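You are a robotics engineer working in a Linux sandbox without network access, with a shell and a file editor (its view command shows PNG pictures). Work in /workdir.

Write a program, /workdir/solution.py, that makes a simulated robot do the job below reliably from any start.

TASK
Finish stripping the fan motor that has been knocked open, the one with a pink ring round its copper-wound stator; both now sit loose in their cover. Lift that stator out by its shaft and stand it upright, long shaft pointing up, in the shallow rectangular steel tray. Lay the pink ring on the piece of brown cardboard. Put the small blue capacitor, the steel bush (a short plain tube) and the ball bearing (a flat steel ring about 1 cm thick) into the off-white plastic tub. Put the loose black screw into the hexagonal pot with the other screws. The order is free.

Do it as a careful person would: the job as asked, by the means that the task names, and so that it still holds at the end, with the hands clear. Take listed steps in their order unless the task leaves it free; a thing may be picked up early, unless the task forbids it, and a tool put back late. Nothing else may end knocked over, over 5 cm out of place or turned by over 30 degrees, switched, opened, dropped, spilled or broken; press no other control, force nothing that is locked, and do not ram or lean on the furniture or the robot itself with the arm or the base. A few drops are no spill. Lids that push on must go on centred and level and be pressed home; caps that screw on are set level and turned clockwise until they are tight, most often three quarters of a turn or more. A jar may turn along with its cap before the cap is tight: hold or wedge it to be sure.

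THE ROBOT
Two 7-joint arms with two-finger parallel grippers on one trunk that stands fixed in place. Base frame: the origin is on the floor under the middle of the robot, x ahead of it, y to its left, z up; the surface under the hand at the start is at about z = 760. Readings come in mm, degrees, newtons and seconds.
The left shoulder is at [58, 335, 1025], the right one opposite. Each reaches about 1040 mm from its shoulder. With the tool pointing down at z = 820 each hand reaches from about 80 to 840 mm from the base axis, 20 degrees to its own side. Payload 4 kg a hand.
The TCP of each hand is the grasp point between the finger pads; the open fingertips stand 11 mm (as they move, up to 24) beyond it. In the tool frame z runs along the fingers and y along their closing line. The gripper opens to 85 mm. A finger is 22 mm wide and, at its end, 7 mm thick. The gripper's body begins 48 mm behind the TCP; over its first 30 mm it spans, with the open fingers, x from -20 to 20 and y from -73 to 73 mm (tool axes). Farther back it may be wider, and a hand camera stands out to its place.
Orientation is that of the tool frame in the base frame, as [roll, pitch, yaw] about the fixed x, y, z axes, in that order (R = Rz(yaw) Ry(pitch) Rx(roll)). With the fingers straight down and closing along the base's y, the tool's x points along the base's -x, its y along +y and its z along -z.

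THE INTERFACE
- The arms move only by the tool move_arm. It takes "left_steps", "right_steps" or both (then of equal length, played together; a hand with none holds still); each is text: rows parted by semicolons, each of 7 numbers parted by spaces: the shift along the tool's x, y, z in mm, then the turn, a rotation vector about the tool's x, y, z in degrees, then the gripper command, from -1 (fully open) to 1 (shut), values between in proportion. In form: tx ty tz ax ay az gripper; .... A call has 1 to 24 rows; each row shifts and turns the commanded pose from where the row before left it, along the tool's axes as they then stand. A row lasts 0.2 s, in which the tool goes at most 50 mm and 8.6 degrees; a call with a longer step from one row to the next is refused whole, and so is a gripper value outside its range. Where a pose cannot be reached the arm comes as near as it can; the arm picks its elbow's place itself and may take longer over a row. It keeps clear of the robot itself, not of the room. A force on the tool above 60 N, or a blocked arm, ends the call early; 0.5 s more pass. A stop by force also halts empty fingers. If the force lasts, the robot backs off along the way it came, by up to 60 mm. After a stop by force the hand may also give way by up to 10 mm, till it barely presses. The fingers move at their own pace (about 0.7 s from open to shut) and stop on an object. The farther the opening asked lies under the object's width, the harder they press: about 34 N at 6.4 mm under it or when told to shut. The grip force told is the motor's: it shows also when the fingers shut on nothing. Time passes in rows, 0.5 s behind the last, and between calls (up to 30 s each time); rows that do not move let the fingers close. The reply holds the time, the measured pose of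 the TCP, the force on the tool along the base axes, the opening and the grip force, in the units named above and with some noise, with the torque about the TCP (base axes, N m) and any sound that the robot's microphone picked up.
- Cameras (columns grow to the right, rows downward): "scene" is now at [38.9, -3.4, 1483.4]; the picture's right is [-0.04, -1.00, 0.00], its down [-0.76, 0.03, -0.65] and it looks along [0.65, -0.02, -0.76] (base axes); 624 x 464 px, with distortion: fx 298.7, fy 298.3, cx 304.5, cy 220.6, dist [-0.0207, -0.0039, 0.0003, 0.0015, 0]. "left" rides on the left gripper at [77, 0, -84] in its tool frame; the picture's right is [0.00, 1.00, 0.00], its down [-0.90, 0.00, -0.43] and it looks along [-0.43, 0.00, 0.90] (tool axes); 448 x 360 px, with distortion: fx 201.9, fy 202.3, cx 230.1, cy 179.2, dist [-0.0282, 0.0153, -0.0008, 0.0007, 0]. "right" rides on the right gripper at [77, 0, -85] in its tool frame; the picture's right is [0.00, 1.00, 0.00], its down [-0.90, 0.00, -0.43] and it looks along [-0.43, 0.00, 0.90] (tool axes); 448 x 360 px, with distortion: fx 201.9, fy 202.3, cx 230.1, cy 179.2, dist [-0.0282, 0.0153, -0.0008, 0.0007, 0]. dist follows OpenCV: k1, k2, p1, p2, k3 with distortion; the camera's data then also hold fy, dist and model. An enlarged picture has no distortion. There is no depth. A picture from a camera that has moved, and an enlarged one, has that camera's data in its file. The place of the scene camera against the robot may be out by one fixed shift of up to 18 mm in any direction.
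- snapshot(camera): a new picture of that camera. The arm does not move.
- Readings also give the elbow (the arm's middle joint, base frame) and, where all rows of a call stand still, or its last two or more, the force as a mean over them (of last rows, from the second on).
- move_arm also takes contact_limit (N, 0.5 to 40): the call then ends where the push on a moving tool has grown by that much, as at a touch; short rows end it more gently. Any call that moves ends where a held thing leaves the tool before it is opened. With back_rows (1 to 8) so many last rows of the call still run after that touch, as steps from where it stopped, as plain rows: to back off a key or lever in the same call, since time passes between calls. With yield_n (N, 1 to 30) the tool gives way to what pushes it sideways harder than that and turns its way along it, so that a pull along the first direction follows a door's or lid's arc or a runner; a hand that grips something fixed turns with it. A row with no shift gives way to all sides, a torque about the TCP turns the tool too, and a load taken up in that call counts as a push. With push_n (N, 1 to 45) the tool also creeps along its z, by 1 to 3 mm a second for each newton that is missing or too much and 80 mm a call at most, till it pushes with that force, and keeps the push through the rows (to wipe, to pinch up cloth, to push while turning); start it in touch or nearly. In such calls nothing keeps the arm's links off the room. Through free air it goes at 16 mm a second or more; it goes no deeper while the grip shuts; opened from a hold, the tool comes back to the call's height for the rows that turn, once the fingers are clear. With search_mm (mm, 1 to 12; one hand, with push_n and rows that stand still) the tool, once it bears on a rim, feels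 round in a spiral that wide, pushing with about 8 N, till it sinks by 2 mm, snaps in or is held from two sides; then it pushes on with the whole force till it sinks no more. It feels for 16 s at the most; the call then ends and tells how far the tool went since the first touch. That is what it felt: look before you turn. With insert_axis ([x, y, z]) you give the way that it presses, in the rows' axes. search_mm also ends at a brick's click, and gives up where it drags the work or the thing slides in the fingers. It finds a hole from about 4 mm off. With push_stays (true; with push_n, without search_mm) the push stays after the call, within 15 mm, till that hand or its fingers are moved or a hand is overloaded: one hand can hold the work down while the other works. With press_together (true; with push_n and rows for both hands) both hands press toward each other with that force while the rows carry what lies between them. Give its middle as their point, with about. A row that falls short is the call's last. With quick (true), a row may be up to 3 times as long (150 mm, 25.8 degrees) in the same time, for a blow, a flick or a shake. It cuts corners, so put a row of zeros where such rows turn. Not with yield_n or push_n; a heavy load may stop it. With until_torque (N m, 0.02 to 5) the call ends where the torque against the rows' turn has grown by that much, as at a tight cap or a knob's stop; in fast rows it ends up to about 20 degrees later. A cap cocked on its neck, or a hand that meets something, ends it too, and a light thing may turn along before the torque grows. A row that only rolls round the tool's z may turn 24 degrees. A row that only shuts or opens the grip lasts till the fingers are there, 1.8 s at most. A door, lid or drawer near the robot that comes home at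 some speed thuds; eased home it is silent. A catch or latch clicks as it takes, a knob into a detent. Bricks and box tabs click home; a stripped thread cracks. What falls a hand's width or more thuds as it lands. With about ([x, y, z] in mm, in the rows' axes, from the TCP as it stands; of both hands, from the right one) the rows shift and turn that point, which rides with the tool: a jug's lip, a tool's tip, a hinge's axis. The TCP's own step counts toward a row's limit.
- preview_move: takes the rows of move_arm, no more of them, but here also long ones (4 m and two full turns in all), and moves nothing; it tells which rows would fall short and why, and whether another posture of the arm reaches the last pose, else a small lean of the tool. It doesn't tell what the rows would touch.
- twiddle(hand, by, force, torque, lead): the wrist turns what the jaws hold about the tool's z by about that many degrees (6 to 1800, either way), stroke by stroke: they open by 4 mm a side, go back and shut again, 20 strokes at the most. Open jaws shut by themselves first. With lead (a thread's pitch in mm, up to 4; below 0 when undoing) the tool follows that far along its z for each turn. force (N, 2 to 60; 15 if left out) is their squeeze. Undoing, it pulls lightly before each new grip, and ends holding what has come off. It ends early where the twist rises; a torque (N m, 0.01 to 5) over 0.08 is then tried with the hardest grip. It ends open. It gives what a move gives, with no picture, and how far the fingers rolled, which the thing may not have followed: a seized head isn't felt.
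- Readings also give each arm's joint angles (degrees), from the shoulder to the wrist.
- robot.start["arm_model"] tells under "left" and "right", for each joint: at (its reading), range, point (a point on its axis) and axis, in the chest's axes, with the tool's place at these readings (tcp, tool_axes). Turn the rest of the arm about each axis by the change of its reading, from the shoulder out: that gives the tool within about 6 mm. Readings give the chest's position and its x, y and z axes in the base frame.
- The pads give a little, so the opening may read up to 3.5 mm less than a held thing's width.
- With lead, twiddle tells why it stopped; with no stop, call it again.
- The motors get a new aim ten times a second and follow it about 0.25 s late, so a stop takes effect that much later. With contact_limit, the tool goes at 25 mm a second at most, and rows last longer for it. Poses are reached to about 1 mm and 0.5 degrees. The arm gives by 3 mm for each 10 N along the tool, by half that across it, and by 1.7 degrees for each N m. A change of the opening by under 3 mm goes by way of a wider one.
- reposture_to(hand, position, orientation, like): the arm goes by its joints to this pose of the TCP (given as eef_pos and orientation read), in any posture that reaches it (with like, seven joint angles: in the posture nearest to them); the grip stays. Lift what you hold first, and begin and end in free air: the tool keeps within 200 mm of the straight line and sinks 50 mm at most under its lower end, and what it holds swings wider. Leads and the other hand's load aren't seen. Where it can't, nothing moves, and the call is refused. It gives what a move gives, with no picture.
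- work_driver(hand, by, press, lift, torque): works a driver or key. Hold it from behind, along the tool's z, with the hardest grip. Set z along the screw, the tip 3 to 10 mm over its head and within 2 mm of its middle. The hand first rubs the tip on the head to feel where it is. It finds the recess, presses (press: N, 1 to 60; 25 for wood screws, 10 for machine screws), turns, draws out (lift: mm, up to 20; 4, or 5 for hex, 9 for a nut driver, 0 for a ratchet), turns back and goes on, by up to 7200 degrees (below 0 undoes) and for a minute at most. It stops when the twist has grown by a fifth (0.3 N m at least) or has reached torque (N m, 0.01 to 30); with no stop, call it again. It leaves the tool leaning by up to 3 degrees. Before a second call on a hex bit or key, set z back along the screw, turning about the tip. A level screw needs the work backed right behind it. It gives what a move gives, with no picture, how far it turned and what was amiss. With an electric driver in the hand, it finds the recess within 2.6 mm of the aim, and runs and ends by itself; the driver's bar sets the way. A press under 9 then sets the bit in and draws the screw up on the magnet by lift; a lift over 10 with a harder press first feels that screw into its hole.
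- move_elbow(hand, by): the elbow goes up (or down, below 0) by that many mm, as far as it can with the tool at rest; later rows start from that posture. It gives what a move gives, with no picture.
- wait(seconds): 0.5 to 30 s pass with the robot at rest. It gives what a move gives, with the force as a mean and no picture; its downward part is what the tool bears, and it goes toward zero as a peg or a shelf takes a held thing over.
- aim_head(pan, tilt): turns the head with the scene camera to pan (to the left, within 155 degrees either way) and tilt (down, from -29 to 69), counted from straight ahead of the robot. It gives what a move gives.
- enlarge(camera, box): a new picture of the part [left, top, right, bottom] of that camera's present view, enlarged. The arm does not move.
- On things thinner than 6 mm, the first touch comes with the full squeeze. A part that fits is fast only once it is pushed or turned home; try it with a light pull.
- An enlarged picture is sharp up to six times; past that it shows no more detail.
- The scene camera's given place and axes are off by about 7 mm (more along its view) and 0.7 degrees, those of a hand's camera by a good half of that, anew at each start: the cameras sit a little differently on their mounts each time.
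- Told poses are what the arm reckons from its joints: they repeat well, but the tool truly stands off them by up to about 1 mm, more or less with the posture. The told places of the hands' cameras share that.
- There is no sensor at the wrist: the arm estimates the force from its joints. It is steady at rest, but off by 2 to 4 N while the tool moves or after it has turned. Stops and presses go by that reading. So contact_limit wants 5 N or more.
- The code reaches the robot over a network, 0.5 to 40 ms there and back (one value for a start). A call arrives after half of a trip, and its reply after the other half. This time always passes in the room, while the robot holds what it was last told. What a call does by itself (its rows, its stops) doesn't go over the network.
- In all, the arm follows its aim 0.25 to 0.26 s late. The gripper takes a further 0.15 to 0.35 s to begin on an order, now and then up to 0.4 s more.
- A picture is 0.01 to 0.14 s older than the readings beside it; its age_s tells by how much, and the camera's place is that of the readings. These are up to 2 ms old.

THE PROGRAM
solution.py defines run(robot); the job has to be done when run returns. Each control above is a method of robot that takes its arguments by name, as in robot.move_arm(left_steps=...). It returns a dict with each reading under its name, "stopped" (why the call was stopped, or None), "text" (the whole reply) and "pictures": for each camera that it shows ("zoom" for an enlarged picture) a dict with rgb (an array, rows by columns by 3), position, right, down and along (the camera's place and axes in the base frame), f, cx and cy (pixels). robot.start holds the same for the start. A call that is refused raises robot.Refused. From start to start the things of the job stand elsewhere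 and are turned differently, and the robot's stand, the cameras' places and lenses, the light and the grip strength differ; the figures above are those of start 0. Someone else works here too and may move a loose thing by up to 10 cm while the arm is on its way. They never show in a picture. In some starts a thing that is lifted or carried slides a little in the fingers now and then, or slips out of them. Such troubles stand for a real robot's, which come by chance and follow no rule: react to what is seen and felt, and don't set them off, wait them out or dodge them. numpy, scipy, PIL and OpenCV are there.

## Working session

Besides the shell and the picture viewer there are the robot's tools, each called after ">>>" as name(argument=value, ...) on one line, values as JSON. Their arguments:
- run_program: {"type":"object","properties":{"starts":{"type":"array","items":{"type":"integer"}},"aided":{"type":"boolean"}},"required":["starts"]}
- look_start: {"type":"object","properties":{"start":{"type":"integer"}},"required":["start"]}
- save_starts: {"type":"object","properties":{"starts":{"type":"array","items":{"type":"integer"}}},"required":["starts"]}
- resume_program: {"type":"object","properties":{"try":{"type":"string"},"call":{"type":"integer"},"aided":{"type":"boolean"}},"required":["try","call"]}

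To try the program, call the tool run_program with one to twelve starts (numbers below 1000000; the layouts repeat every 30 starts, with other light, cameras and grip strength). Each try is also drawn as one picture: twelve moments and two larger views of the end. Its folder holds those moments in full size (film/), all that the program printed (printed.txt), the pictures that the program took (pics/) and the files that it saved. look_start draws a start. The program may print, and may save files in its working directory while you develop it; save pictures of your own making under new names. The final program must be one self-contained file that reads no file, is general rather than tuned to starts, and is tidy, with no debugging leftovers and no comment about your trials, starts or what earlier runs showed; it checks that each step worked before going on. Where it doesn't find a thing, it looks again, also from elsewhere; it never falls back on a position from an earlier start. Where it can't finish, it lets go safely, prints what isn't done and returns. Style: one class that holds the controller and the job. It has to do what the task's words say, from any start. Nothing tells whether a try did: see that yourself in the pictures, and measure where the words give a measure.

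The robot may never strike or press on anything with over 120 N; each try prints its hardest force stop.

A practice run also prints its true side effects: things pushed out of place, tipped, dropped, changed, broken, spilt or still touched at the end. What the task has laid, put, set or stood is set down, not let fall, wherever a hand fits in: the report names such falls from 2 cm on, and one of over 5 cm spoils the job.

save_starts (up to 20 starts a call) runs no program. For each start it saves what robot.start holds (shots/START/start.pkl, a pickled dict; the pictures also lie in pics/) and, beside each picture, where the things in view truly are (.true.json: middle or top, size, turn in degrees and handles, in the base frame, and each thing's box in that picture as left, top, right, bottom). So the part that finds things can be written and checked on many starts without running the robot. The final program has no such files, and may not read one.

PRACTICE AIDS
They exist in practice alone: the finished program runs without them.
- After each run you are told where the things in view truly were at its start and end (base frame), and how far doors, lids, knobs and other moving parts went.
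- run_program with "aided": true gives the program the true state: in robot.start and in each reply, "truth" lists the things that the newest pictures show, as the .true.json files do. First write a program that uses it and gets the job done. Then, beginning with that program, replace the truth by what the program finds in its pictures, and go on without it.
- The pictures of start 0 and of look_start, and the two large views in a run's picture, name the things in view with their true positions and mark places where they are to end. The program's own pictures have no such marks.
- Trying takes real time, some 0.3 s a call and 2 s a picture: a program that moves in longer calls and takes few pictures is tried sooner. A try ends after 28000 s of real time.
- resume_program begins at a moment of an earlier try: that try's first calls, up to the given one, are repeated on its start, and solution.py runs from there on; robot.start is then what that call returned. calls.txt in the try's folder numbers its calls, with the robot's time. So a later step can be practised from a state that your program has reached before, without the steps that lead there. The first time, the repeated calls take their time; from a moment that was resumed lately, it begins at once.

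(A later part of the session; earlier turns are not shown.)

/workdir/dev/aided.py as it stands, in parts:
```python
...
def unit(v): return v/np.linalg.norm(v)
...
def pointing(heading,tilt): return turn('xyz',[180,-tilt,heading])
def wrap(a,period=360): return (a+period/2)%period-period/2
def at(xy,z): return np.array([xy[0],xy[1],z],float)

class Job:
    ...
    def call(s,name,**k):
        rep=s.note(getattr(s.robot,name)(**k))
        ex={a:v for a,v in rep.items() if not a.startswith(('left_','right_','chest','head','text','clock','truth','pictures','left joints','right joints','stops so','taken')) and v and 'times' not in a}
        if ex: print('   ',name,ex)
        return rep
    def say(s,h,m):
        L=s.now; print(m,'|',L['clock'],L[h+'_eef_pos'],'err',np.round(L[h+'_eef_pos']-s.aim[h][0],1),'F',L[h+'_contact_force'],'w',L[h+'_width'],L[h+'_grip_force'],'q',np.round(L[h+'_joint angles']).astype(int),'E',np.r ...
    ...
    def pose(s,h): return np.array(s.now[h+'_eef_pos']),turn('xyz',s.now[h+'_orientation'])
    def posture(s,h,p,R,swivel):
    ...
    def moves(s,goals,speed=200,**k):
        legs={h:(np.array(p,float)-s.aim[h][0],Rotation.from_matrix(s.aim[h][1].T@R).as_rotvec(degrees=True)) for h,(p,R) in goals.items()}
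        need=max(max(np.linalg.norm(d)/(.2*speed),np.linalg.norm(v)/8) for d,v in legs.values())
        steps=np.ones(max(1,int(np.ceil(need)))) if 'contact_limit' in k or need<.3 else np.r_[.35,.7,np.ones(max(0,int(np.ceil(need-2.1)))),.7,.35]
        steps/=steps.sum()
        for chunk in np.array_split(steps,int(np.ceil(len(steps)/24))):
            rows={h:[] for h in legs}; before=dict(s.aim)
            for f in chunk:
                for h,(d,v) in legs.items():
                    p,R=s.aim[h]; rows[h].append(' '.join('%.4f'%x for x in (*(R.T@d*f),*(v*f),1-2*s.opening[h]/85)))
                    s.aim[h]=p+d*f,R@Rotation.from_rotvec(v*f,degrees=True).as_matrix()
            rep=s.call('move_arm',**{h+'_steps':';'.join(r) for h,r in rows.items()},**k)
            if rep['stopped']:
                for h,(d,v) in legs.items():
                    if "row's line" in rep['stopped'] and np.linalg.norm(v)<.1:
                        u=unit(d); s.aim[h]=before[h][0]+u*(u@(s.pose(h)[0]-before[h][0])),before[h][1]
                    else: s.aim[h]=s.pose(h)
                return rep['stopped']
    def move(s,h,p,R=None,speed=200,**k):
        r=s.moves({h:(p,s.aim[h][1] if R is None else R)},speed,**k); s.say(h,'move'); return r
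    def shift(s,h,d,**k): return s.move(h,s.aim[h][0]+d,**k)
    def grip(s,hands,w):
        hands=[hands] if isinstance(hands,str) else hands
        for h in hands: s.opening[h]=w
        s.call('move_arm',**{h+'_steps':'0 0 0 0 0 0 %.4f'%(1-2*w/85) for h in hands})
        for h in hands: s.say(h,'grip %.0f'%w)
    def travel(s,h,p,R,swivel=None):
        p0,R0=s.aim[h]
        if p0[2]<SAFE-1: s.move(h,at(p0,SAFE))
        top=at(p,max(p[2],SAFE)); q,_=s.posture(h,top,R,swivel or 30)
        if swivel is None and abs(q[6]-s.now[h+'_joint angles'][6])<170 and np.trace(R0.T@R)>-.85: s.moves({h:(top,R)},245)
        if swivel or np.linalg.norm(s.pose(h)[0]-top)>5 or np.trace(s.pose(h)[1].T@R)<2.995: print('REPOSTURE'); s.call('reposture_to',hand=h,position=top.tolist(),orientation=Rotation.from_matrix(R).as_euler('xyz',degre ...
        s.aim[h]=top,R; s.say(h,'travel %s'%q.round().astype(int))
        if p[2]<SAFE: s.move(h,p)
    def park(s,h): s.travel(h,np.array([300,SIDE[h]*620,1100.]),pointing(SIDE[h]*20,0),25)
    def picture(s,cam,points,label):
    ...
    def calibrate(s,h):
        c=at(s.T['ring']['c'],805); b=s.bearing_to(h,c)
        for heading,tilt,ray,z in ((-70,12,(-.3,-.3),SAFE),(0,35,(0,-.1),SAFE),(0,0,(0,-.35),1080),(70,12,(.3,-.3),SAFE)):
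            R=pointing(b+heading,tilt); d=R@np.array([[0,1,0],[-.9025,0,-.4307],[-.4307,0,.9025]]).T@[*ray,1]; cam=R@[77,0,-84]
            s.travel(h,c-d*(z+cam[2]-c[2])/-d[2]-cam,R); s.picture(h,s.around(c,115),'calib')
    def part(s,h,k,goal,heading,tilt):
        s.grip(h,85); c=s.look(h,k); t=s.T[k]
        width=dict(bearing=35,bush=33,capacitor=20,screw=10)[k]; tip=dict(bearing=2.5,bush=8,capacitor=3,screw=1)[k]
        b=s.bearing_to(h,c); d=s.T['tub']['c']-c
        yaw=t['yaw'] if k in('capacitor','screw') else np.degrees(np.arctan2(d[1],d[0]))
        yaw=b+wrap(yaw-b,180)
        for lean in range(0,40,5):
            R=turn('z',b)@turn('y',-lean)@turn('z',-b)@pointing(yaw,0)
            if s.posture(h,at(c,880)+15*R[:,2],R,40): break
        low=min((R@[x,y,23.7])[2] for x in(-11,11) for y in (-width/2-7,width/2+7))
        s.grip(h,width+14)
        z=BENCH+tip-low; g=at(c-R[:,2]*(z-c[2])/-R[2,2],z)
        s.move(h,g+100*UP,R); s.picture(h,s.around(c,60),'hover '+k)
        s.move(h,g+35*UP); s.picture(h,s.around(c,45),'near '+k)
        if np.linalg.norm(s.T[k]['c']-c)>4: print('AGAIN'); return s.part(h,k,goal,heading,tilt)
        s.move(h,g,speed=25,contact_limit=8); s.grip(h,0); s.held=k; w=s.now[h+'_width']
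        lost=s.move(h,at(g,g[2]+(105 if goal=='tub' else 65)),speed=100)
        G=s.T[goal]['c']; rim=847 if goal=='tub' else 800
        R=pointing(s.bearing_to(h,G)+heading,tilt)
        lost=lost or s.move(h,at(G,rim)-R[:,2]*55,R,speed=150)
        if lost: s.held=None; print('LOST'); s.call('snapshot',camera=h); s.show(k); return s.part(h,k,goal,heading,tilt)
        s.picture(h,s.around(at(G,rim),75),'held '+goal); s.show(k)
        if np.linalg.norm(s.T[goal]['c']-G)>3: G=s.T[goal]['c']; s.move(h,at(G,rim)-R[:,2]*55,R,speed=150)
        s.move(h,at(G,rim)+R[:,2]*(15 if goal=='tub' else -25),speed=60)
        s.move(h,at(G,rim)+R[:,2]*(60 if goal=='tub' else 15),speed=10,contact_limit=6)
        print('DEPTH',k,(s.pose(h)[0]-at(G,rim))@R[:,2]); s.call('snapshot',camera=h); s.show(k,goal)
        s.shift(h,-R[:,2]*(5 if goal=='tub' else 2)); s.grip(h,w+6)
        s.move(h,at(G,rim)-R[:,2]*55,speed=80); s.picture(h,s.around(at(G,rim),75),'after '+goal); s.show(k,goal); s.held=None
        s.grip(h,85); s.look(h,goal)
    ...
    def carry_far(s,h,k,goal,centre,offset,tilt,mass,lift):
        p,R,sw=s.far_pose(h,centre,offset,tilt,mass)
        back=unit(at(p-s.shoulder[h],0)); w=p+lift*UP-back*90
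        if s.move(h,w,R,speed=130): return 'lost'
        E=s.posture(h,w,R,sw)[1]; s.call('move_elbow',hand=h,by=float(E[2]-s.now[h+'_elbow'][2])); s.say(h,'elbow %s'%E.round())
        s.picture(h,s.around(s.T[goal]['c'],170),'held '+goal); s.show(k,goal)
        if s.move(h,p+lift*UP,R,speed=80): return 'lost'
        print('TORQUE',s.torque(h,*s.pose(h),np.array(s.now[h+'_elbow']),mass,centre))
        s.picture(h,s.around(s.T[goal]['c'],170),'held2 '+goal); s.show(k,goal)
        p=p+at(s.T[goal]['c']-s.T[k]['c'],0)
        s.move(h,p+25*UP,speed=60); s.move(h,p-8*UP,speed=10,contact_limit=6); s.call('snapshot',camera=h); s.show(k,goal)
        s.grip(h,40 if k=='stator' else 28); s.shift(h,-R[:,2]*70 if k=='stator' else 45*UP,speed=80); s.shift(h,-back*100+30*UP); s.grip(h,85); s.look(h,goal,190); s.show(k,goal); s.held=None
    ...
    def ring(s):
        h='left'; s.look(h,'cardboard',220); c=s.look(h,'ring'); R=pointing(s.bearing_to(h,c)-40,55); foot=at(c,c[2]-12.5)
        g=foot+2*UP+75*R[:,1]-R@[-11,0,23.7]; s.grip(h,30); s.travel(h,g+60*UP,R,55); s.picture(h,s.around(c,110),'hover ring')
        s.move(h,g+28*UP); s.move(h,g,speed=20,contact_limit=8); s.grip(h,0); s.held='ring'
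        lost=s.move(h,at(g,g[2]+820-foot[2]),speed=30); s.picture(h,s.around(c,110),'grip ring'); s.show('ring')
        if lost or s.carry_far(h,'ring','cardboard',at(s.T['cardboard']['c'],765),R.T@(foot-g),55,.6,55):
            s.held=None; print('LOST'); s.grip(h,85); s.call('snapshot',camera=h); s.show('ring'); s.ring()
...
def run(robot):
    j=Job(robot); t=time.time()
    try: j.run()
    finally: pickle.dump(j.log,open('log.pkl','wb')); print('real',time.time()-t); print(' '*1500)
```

```bash
cd /workdir; D=$(ls -d runs/* | tail -1); ls $D; wc $D/printed.txt; grep -v -E "^(move|grip (85|[1-9]))" $D/printed.txt | cut -c1-190
```

```text
calls.txt
film
film.png
log.pkl
pics
printed.txt
solution.py
  232  5970 29675 runs/010_start0/printed.txt
REPOSTURE
travel [-103   18  -72   87   17   87   11] | 7.5 [300.2, 620.1, 1100.3] err [0.2 0.1 0.3] F [-6.4, -0.8, -0.8] w 85.3 0.0 q [-99  19 -67  86  17  87  12] E [  30  460 1424]
REPOSTURE
travel [-103   18  -72   87   17   87   11] | 14.7 [300.3, -619.8, 1100.4] err [0.3 0.2 0.4] F [-0.5, -1.5, 3.7] w 85.3 0.1 q [-100   19  -68   86   18   87   12] E [  29 -460 1424]
travel [   0   27  -67   99   37   76 -115] | 19.3 [388.5, -88.0, 999.9] err [-0.6  0.1 -0.1] F [-0.6, -0.4, 2.4] w 85.3 0.2 q [-87 -53 -76  98 -46  86 -28] E [  30    9 1272]
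travel [ -54   22 -105  130   61   35  -61] | 22.6 [414.9, -120.8, 1000.2] err [-0.2 -0.7  0.2] F [-1.0, -0.8, 3.3] w 85.3 0.0 q [-84 -48 -62 128 -76  72  78] E [  20  -17 1303]
travel [  0  29 -54  72  23  90 -20] | 24.5 [468.0, -90.3, 1080.0] err [ 0.6 -1.   0. ] F [-1.1, -0.9, 3.8] w 85.3 0.0 q [-112  -47  -85   71  -50  106   41] E [ 169  -36 1306]
travel [-30  27 -67  99  14  66  62] | 27.2 [430.5, -158.6, 999.4] err [-0.2 -0.2 -0.6] F [-1.3, -0.4, 3.0] w 85.3 0.0 q [-118  -32 -104   98  -42   83  123] E [ 155 -123 1379]
travel [  0  38 -46  73  31  69 -21] | 30.2 [597.6, -89.3, 999.1] err [ 0.3 -0.8 -0.9] F [-1.7, -1.6, 4.0] w 85.3 0.0 q [-123  -54  -94   72  -62   88   40] E [ 238  -35 1267]
travel [-69  23 -82 109  31  59 -32] | 33.2 [455.0, -382.3, 999.8] err [-1.1 -0.4 -0.2] F [-2.0, -0.8, 3.3] w 85.3 0.0 q [-130  -42  -77  108  -51   78   55] E [ 235 -102 1332]
grip 0 | 42.1 [519.0, -388.6, 784.3] err [ 0.  -0.6 -0.4] F [-0.7, 0.2, 0.1] w 10.8 33.7 q [-154  -56 -120  101  -56   59  127] E [ 369 -166 1259]
    TRUTH screw [656. -65. 835.] -155.0 0 [830.0, 840.0]
    move_arm {'stopped': "stopped in row 13 (right hand): the force on the tool changed by as much as was asked; the commanded pose now lies on the row's line, as far along as the tool got",
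DEPTH screw -6.700000000000045
    TRUTH screw [657. -64. 787.] -155.0 0 [782.0, 792.0]
    TRUTH pot [657. -65. 780.] -84.0 0 [760.0, 800.0]
    TRUTH screw [659. -62. 787.] -150.0 8 [780.0, 794.0]
    TRUTH pot [657. -65. 780.] -84.0 0 [760.0, 800.0]
travel [ -1  38 -46  73  31  69 -21] | 60.0 [601.5, -95.0, 999.3] err [-0.1 -1.6 -0.7] F [-0.2, -0.9, -0.8] w 85.3 0.1 q [-125  -51 -101   72  -57   84   37] E [ 236  -52 1287]
REPOSTURE
travel [-103   18  -72   87   17   87   11] | 64.4 [300.1, -620.0, 1100.2] err [0.1 0.  0.2] F [0.7, -1.3, -0.5] w 85.3 0.0 q [-99  19 -67  85  18  87  12] E [  30 -461 1424]
travel [ -1  33 -52  83  15  70  62] | 68.9 [448.0, 30.1, 1003.4] err [-2.  -0.5  3.4] F [-2.4, -1.7, 0.4] w 85.3 0.0 q [ -7  43 -72  82  32  76  50] E [ 340  375 1336]
travel [-17  24 -79 118  61  35 -56] | 72.5 [425.0, -4.6, 1004.0] err [-2.1 -0.9  4. ] F [-3.7, -1.9, -0.8] w 85.3 0.0 q [  4  13 -45 116  30  22 -28] E [ 150  331 1436]
travel [ 25  39 -42  51  25  97 -14] | 74.6 [469.1, -45.1, 1083.4] err [-2.9 -0.6  3.4] F [-5.3, -0.2, -1.7] w 85.3 0.1 q [ 29  38 -34  50  20  96 -12] E [ 289  212 1358]
travel [  23   33  -52   83   38   80 -108] | 77.3 [392.5, -30.0, 1003.5] err [-2.6 -0.2  3.5] F [-4.9, -1.0, -0.5] w 85.3 0.0 q [ 45  26 -16  83  20  72 -92] E [ 194  206 1404]
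travel [-54  23 -82 109  31  59 -32] | 79.7 [456.4, 279.6, 1002.0] err [-1.1 -0.8  2. ] F [-6.0, -3.2, -0.3] w 85.3 0.0 q [-25  10 -36 108   7  52  -7] E [ 117  364 1440]
travel [-16  27 -64  97  32  62 -29] | 82.8 [481.8, 113.1, 1002.7] err [-1.5 -1.4  2.7] F [-3.6, -2.2, -2.2] w 85.3 0.0 q [ -2  21 -40  96  18  57 -16] E [ 208  342 1419]
grip 0 | 91.5 [539.2, 89.4, 789.4] err [-0.8 -2.6  3.2] F [1.0, -2.2, -0.9] w 34.8 34.0 q [  4  54 -40  85  40  55  28] E [ 398  310 1274]
    TRUTH bearing [524. 274. 880.] -39.0 17 [869.0, 890.0]
    move_arm {'stopped': "stopped in row 7 (left hand): the force on the tool changed by as much as was asked; the commanded pose now lies on the row's line, as far along as the tool got", '
DEPTH bearing 23.687511369053077
    TRUTH bearing [510. 254. 803.] -39.0 17 [792.0, 813.0]
    TRUTH tub [521. 270. 803.] -90.0 0 [760.0, 847.0]
    TRUTH bearing [511. 256. 769.] -41.0 0 [764.0, 775.0]
    TRUTH tub [521. 270. 803.] -90.0 0 [760.0, 847.0]
travel [-52  23 -80 108  31  59 -32] | 111.2 [460.9, 277.8, 999.9] err [-2.  -1.2 -0.1] F [-1.6, -0.3, 2.4] w 85.3 0.0 q [-20  10 -30 108   7  52  -6] E [ 122  359 1440]
travel [-28  26 -70 101  32  61 -30] | 113.4 [477.7, 170.3, 1000.5] err [-1.7 -1.9  0.5] F [-0.8, -1.1, 1.1] w 85.3 0.1 q [ -6  16 -34 101  13  54 -12] E [ 174  348 1430]
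grip 0 | 122.7 [525.2, 146.6, 792.4] err [-0.8 -3.4  0.7] F [-0.3, -0.8, 1.3] w 32.4 34.3 q [ -2  50 -39  94  39  50  35] E [ 379  347 1299]
    TRUTH bush [523. 262. 879.] 13.0 17 [864.0, 894.0]
    move_arm {'stopped': "stopped in row 9 (left hand): the force on the tool changed by as much as was asked; the commanded pose now lies on the row's line, as far along as the tool got", '
DEPTH bush 25.100306811634827
    TRUTH bush [515. 284. 802.] 13.0 17 [787.0, 817.0]
    TRUTH tub [521. 269. 803.] -91.0 0 [760.0, 847.0]
    TRUTH bush [513. 287. 779.] 6.0 24 [764.0, 795.0]
    TRUTH tub [520. 269. 803.] -91.0 0 [760.0, 847.0]
travel [-53  23 -80 108  31  59 -32] | 140.1 [462.4, 280.3, 998.7] err [-1.3 -1.3 -1.3] F [0.1, -3.6, -0.2] w 84.8 0.0 q [-18  10 -28 108   6  51  -6] E [ 123  357 1440]
travel [ -3  41 -43  66  31  71 -19] | 144.1 [647.5, 142.3, 1001.5] err [-2.1 -1.9  1.5] F [0.5, -1.2, -1.1] w 84.8 0.1 q [  4  38 -28  66  20  68 -13] E [ 317  319 1358]
grip 0 | 152.4 [697.1, 127.1, 787.9] err [-0.9 -2.9  1.2] F [-0.5, 1.2, -1.9] w 20.0 33.6 q [ 11  65 -20  49  20  69 -18] E [ 434  266 1207]
    TRUTH capacitor [508. 269. 882.] 173.0 17 [866.0, 898.0]
    move_arm {'stopped': "stopped in row 12 (left hand): the force on the tool changed by as much as was asked; the commanded pose now lies on the row's line, as far along as the tool got", 
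DEPTH capacitor 34.851680453064276
    TRUTH capacitor [536. 265. 797.] 173.0 17 [781.0, 813.0]
    TRUTH tub [520. 268. 804.] -90.0 0 [760.0, 848.0]
    TRUTH capacitor [540. 262. 779.] -168.0 22 [761.0, 797.0]
    TRUTH tub [519. 267. 803.] -90.0 0 [760.0, 847.0]
travel [-49  24 -78 107  31  60 -32] | 170.1 [467.7, 266.6, 999.9] err [-1.6 -1.8 -0.1] F [1.6, -1.3, 1.3] w 85.3 0.0 q [-18  11 -32 107   8  52  -8] E [ 130  360 1439]
travel [-11  52 -36  43  32  71 -13] | 172.4 [796.1, 316.9, 1000.5] err [-1.3 -2.7  0.5] F [1.8, 0.5, 0.4] w 85.3 0.1 q [ -6  50 -22  43  19  69  -8] E [ 379  371 1296]
travel [ 11  32 -54  85  32  65 -25] | 175.5 [447.6, -35.8, 1000.6] err [-3.2 -1.3  0.6] F [2.1, 1.3, 1.4] w 85.3 0.0 q [ 19  29 -38  85  22  61 -18] E [ 252  270 1395]
REPOSTURE
travel [-27  56 -73 115  66  -5  -2] | 179.8 [499.5, -65.5, 1000.1] err [ 0.5 -0.   0.1] F [2.5, 0.5, 2.1] w 85.3 0.0 q [-26  58 -73 114  65  -4   0] E [ 376  493 1250]
grip 0 | 185.6 [499.0, -65.6, 882.5] err [ 0.  -0.1  0.6] F [2.4, -0.6, 0.2] w 14.3 34.0 q [-16  64 -51 116  60 -23  14] E [ 419  442 1215]
FAR 29.54262570640115 -15.0 75
elbow [ 333.  638. 1112.] | 196.8 [800.7, 318.3, 930.9] err [ 0.1  0.5 -1. ] F [0.1, -0.1, -8.7] w 14.3 33.6 q [-47  78 -78 100 -29 -34  98] E [ 333  637 1115]
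    TRUTH stator [805. 317. 885.] -29.0 0 [813.0, 958.0]
    TRUTH tray [895. 315. 764.] -143.0 None None
TORQUE 29.64832561713066
    TRUTH stator [895. 315. 886.] -29.0 0 [813.0, 958.0]
    TRUTH tray [895. 315. 764.] -143.0 None None
    move_arm {'stopped': "stopped in row 17 (left hand): the force on the tool changed by as much as was asked; the commanded pose now lies on the row's line, as far along as the tool got", 
    TRUTH stator [894. 316. 836.] -29.0 0 [763.0, 909.0]
    TRUTH tray [895. 315. 764.] -143.0 None None
travel [-11  52 -36  44  32  71 -13] | 216.4 [795.4, 319.8, 998.1] err [-1.  -0.7 -1.9] F [-0.4, 0.3, -2.5] w 85.3 0.0 q [ -17   60  -68   43 -119  -79  158] E [ 403  445 1240]
    TRUTH stator [895. 316. 836.] -29.0 0 [764.0, 909.0]
    TRUTH tray [895. 315. 764.] -143.0 None None
REPOSTURE
travel [ 10  32 -54  86  32  65 -25] | 226.5 [451.7, -30.5, 999.5] err [-0.1 -0.1 -0.5] F [-1.7, -0.9, -2.6] w 85.3 0.0 q [ 10  34 -55  84  33  65 -26] E [ 291  298 1375]
travel [  1  32 -55  92  12  50  36] | 228.8 [425.3, -64.6, 999.9] err [ 0.3  0.4 -0.1] F [2.3, 1.6, -1.0] w 85.3 0.1 q [ -5  45 -77  90  36  57  18] E [ 351  368 1327]
travel [-11  39 -45  75   5  64  63] | 234.8 [577.1, -76.6, 1001.3] err [ 2.1 -1.6  1.3] F [0.9, -1.9, -1.7] w 85.3 0.0 q [-18  52 -73  73  31  70  46] E [ 368 -443 1289]
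both | 240.2 [424.8, -65.0, 837.6] err [-0.2 -0.  -0.5] F [1.3, 1.8, 1.2] w 28.1 0.0 q [  0  54 -61 102  50  34  10] E [ 398  337 1275]
both | 240.2 [576.6, -75.2, 839.4] err [ 1.6 -0.2  1.3] F [1.2, -0.7, -2.1] w 28.1 0.1 q [-18  62 -64  85  40  50  44] E [ 410 -452 1225]
both | 241.5 [424.9, -65.3, 822.8] err [-0.1 -0.3 -0.3] F [0.6, -2.1, -2.7] w 28.1 0.1 q [  1  55 -59 103  52  32  10] E [ 402  331 1270]
both | 241.5 [576.8, -75.4, 824.2] err [ 1.8 -0.4  1.1] F [-0.1, 0.4, 0.1] w 28.1 0.1 q [-18  64 -64  86  42  49  43] E [ 415 -453 1215]
grip 0 | 242.6 [424.8, -65.2, 822.9] err [-0.2 -0.2 -0.2] F [-0.9, -3.0, -0.9] w 11.1 33.8 q [  1  55 -59 103  52  32  10] E [ 402  331 1270]
grip 0 | 242.6 [576.5, -75.4, 823.8] err [ 1.5 -0.4  0.7] F [-0.9, 0.3, 0.1] w 11.1 33.7 q [-18  64 -64  86  42  48  43] E [ 415 -453 1215]
both | 244.5 [425.6, -65.0, 847.5] err [ 0.6 -0.   0.4] F [0.6, -0.4, -5.0] w 11.1 34.2 q [  0  54 -62 102  49  36  11] E [ 395  339 1280]
both | 244.5 [577.3, -75.4, 848.7] err [ 2.3 -0.4  1.6] F [-1.1, 0.8, -2.2] w 11.1 34.0 q [-18  62 -65  85  40  51  44] E [ 407 -453 1228]
    TRUTH ring [501. -70. 817.] -90.0 0 [804.0, 830.0]
    TRUTH cover [500. -70. 778.] -90.0 0 [760.0, 796.0]
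both | 246.5 [425.1, -20.2, 847.1] err [ 0.1 -0.2 -0. ] F [0.7, -0.7, -6.1] w 11.1 33.7 q [ -7  53 -64 107  49  35  14] E [ 388  381 1284]
both | 246.5 [576.9, -30.4, 848.4] err [ 1.9 -0.4  1.3] F [-0.3, -0.2, -2.0] w 11.1 34.2 q [-12  62 -64  82  40  50  40] E [ 419 -416 1226]
both | 248.1 [425.5, -19.8, 839.3] err [0.5 0.2 0.2] F [0.0, -1.9, -5.5] w 11.1 33.8 q [ -7  53 -63 107  50  34  13] E [ 391  379 1281]
both | 248.1 [577.1, -30.5, 840.3] err [ 2.1 -0.5  1.2] F [-1.3, 0.1, -2.2] w 11.1 33.8 q [-12  63 -63  83  40  49  40] E [ 421 -416 1223]
both | 251.1 [425.5, -19.8, 902.8] err [ 0.5  0.2 -0.3] F [-1.1, -1.2, -4.2] w 28.1 0.0 q [-10  49 -70 104  43  42  17] E [ 367  395 1305]
both | 251.1 [576.7, -31.1, 904.8] err [ 1.7 -1.1  1.7] F [-1.2, 0.7, 0.1] w 27.5 0.0 q [-13  58 -67  79  37  57  41] E [ 404 -418 1250]
REPOSTURE
travel [-103   18  -72   87   17   87   11] | 257.2 [299.5, -619.7, 1099.8] err [-0.5  0.3 -0.2] F [-0.8, 0.0, 2.2] w 27.5 0.1 q [-100   19  -68   86   18   87   12] E [  28 -460 1424]
travel [  1  30 -58  91  32  63 -27] | 262.9 [457.7, 16.1, 999.5] err [ 0.9  0.1 -0.5] F [-1.1, -1.6, -2.6] w 84.8 0.1 q [  3  31 -56  89  32  63 -26] E [ 273  326 1388]
    TRUTH ring [501. -25. 808.] -90.0 0 [796.0, 821.0]
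    TRUTH cover [500. -70. 778.] -90.0 0 [760.0, 796.0]
travel [ 10  56 -34  35  32  70 -11] | 265.2 [796.9, 78.9, 999.2] err [-0.  -0.6 -0.8] F [-2.7, -0.2, -4.5] w 84.8 0.0 q [  8  58 -44  34  41  72 -13] E [ 414  287 1249]
travel [  3  30 -57  90  32  63 -27] | 267.5 [457.3, 6.8, 1000.2] err [0.1 0.6 0.2] F [-1.3, -2.4, -4.5] w 84.8 0.0 q [  5  32 -56  88  33  64 -26] E [ 278  321 1385]
REPOSTURE
travel [-34  48 -86 122  56  11  -2] | 272.6 [425.3, -26.7, 999.7] err [ 0.4 -0.  -0.3] F [-0.2, -0.5, -1.6] w 30.0 0.2 q [-32  49 -82 120  53  11   3] E [ 322  504 1304]
  MOVED ring [501. -25. 808.] [498. -15. 808.] 278.6
grip 0 | 278.6 [424.3, -26.7, 820.0] err [-0.6 -0.  -0.1] F [-4.1, -0.8, -0.3] w 13.2 33.5 q [ -8  55 -37 127  49 -28  20] E [ 400  382 1267]
    TRUTH ring [499. -14. 831.] -82.0 0 [818.0, 845.0]
FAR 30.072444556853206 -30.000000000000004 65
    move_elbow {'left hand out of reach, approached as far as the arm can': 'row 1'}
elbow [ 437.  485. 1129.] | 289.4 [745.2, 34.2, 843.6] err [-0.7  0.4 -1. ] F [-1.1, 0.8, -4.3] w 13.2 34.0 q [-18  70 -56  88 -62  -8 123] E [ 432  458 1174]
    TRUTH ring [804.  81. 831.] -53.0 1 [817.0, 845.0]
    TRUTH cardboard [894.  37. 762.] 5.0 0 [760.0, 765.0]
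TORQUE 32.016995514234885
    TRUTH ring [886.  45. 830.] -53.0 1 [815.0, 844.0]
    TRUTH cardboard [894.  37. 762.] 5.0 0 [760.0, 765.0]
    move_arm {'stopped': "stopped in row 17 (left hand): the force on the tool changed by as much as was asked; the commanded pose now lies on the row's line, as far along as the tool got", 
    TRUTH ring [895.  37. 777.] -53.0 0 [765.0, 790.0]
    TRUTH cardboard [894.  37. 762.] 5.0 0 [760.0, 765.0]
travel [  9  54 -35  40  33  68 -12] | 308.3 [783.1, 70.7, 999.2] err [ 0.3 -0.1 -0.8] F [-0.6, -2.6, -0.3] w 85.3 0.1 q [ 32  54  41  41 -38  70  14] E [ 354  154 1269]
    TRUTH ring [896.  37. 777.] -53.0 0 [765.0, 790.0]
    TRUTH cardboard [894.  37. 762.] 5.0 0 [760.0, 765.0]
REPOSTURE
travel [-103   18  -72   87   17   87   11] | 314.8 [300.1, 619.5, 1099.7] err [ 0.1 -0.5 -0.3] F [-0.6, -1.6, 0.0] w 85.3 0.0 q [-100   19  -68   86   18   87   12] E [  29  459 1424]
REPOSTURE
travel [-103   18  -72   87   17   87   11] | 315.5 [299.9, -619.7, 1099.8] err [-0.1  0.3 -0.2] F [-1.3, 1.2, 1.5] w 27.5 0.0 q [-100   19  -68   86   18   87   12] E [  29 -460 1424]
    TRUTH stator [895. 316. 836.] -29.0 0 [764.0, 909.0]
    TRUTH tray [895. 315. 764.] -143.0 None None
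    TRUTH ring [896.  37. 777.] -53.0 0 [765.0, 790.0]
    TRUTH cardboard [894.  37. 762.] 5.0 0 [760.0, 765.0]
    TRUTH capacitor [540. 262. 779.] -168.0 22 [761.0, 797.0]
    TRUTH tub [519. 267. 803.] -90.0 0 [760.0, 847.0]
    TRUTH bush [511. 285. 774.] 5.0 0 [764.0, 784.0]
    TRUTH bearing [508. 251. 769.] -42.0 0 [764.0, 775.0]
    TRUTH screw [659. -62. 787.] -153.0 10 [780.0, 793.0]
    TRUTH pot [657. -65. 780.] -84.0 0 [760.0, 800.0]
    TRUTH cover [500. -70. 778.] -90.0 0 [760.0, 796.0]
real 499.17717576026917
                                                                                                                                                                                              
```

```bash
cd /workdir && python3 - <<'E'
s=open('dev/aided.py').read()
s=s.replace("((-70,12,(-.3,-.3),SAFE),(0,35,(0,-.1),SAFE),(0,0,(0,-.35),1080),(70,12,(.3,-.3),SAFE))","((-60,12,(-.3,-.3),SAFE),(0,35,(0,-.1),SAFE),(60,12,(.3,-.3),SAFE),(0,0,(0,-.35),1080))")
s=s.replace("""                return rep['stopped']
""","""                return rep['stopped']
        for h in legs:
            (p,R),(pm,Rm)=s.aim[h],s.pose(h)
            s.aim[h]=(p+pm)/2,R@Rotation.from_rotvec(Rotation.from_matrix(R.T@Rm).as_rotvec()*.3).as_matrix()
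""")
s=s.replace("np.linalg.norm(v)<.1:","np.linalg.norm(v)<.5:")
a=s.index("        if swivel is None and abs"); b=s.index("        if p[2]<SAFE: s.move(h,p)")
s=s[:a]+"""        if swivel is None and abs(q[6]-s.now[h+'_joint angles'][6])<120 and np.trace(R0.T@R)>-.5: s.moves({h:(top,R)},245)
        if swivel or np.linalg.norm(s.pose(h)[0]-top)>8 or np.trace(s.pose(h)[1].T@R)<2.995 or np.linalg.norm(_-s.now[h+'_elbow'])>260: s.repost(h,top,R,q)
        s.say(h,'travel %s'%q.round().astype(int))
        if p[2]<SAFE-1: s.move(h,p,R)
    def repost(s,h,p,R,q):
        print('REPOSTURE'); s.call('reposture_to',hand=h,position=p.tolist(),orientation=Rotation.from_matrix(R).as_euler('xyz',degrees=True).tolist(),like=q.tolist())
        s.aim={k:s.pose(k) for k in SIDE}
"""+s[b+len("        if p[2]<SAFE: s.move(h,p)\n"):]
s=s.replace("if p0[2]<SAFE-1:","if p0[2]<SAFE-10:")
s=s.replace("""E=s.posture(h,w,R,sw)[1]; s.call('move_elbow',hand=h,by=float(E[2]-s.now[h+'_elbow'][2])); s.say(h,'elbow %s'%E.round())""",
"""now=min(range(-90,120,3),key=lambda a:np.linalg.norm(s.posture(h,w,R,a)[1]-s.now[h+'_elbow'])); print('SWIVEL',now,sw)
        for a in np.linspace(now,sw,int(np.ceil(abs(sw-now)/15))+1)[1:]:
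            q,E=s.posture(h,w,R,a); q=min((q,wrap(q*[1,1,1,1,1,-1,1]+[0,0,0,0,180,0,180])),key=lambda v:np.abs(v-s.now[h+'_joint angles']).sum())
            s.repost(h,w,R,q); s.say(h,'elbow %s'%E.round())""")
s=s.replace("g=foot+2*UP+75*R[:,1]-R@[-11,0,23.7];","g=foot+2*UP+74*R[:,1]-R@[-11,0,23.7]+9*unit(at(R[:,2],0));")
s=s.replace("(5 if goal=='tub' else 2)); s.grip(h,w+6)","(3 if goal=='tub' else 2)); s.grip(h,w+5)")
s=s.replace("np.array([300,SIDE[h]*620,1100.]),pointing(SIDE[h]*20,0),25)","np.array([380,SIDE[h]*580,1100.]),pointing(SIDE[h]*20,0),25)")
s=s.replace("print('real',time.time()-t); print(' '*1500)","print('real',time.time()-t)")
open('dev/aided.py','w').write(s)
E
cp dev/aided.py solution.py
```

```text
(no output)
```

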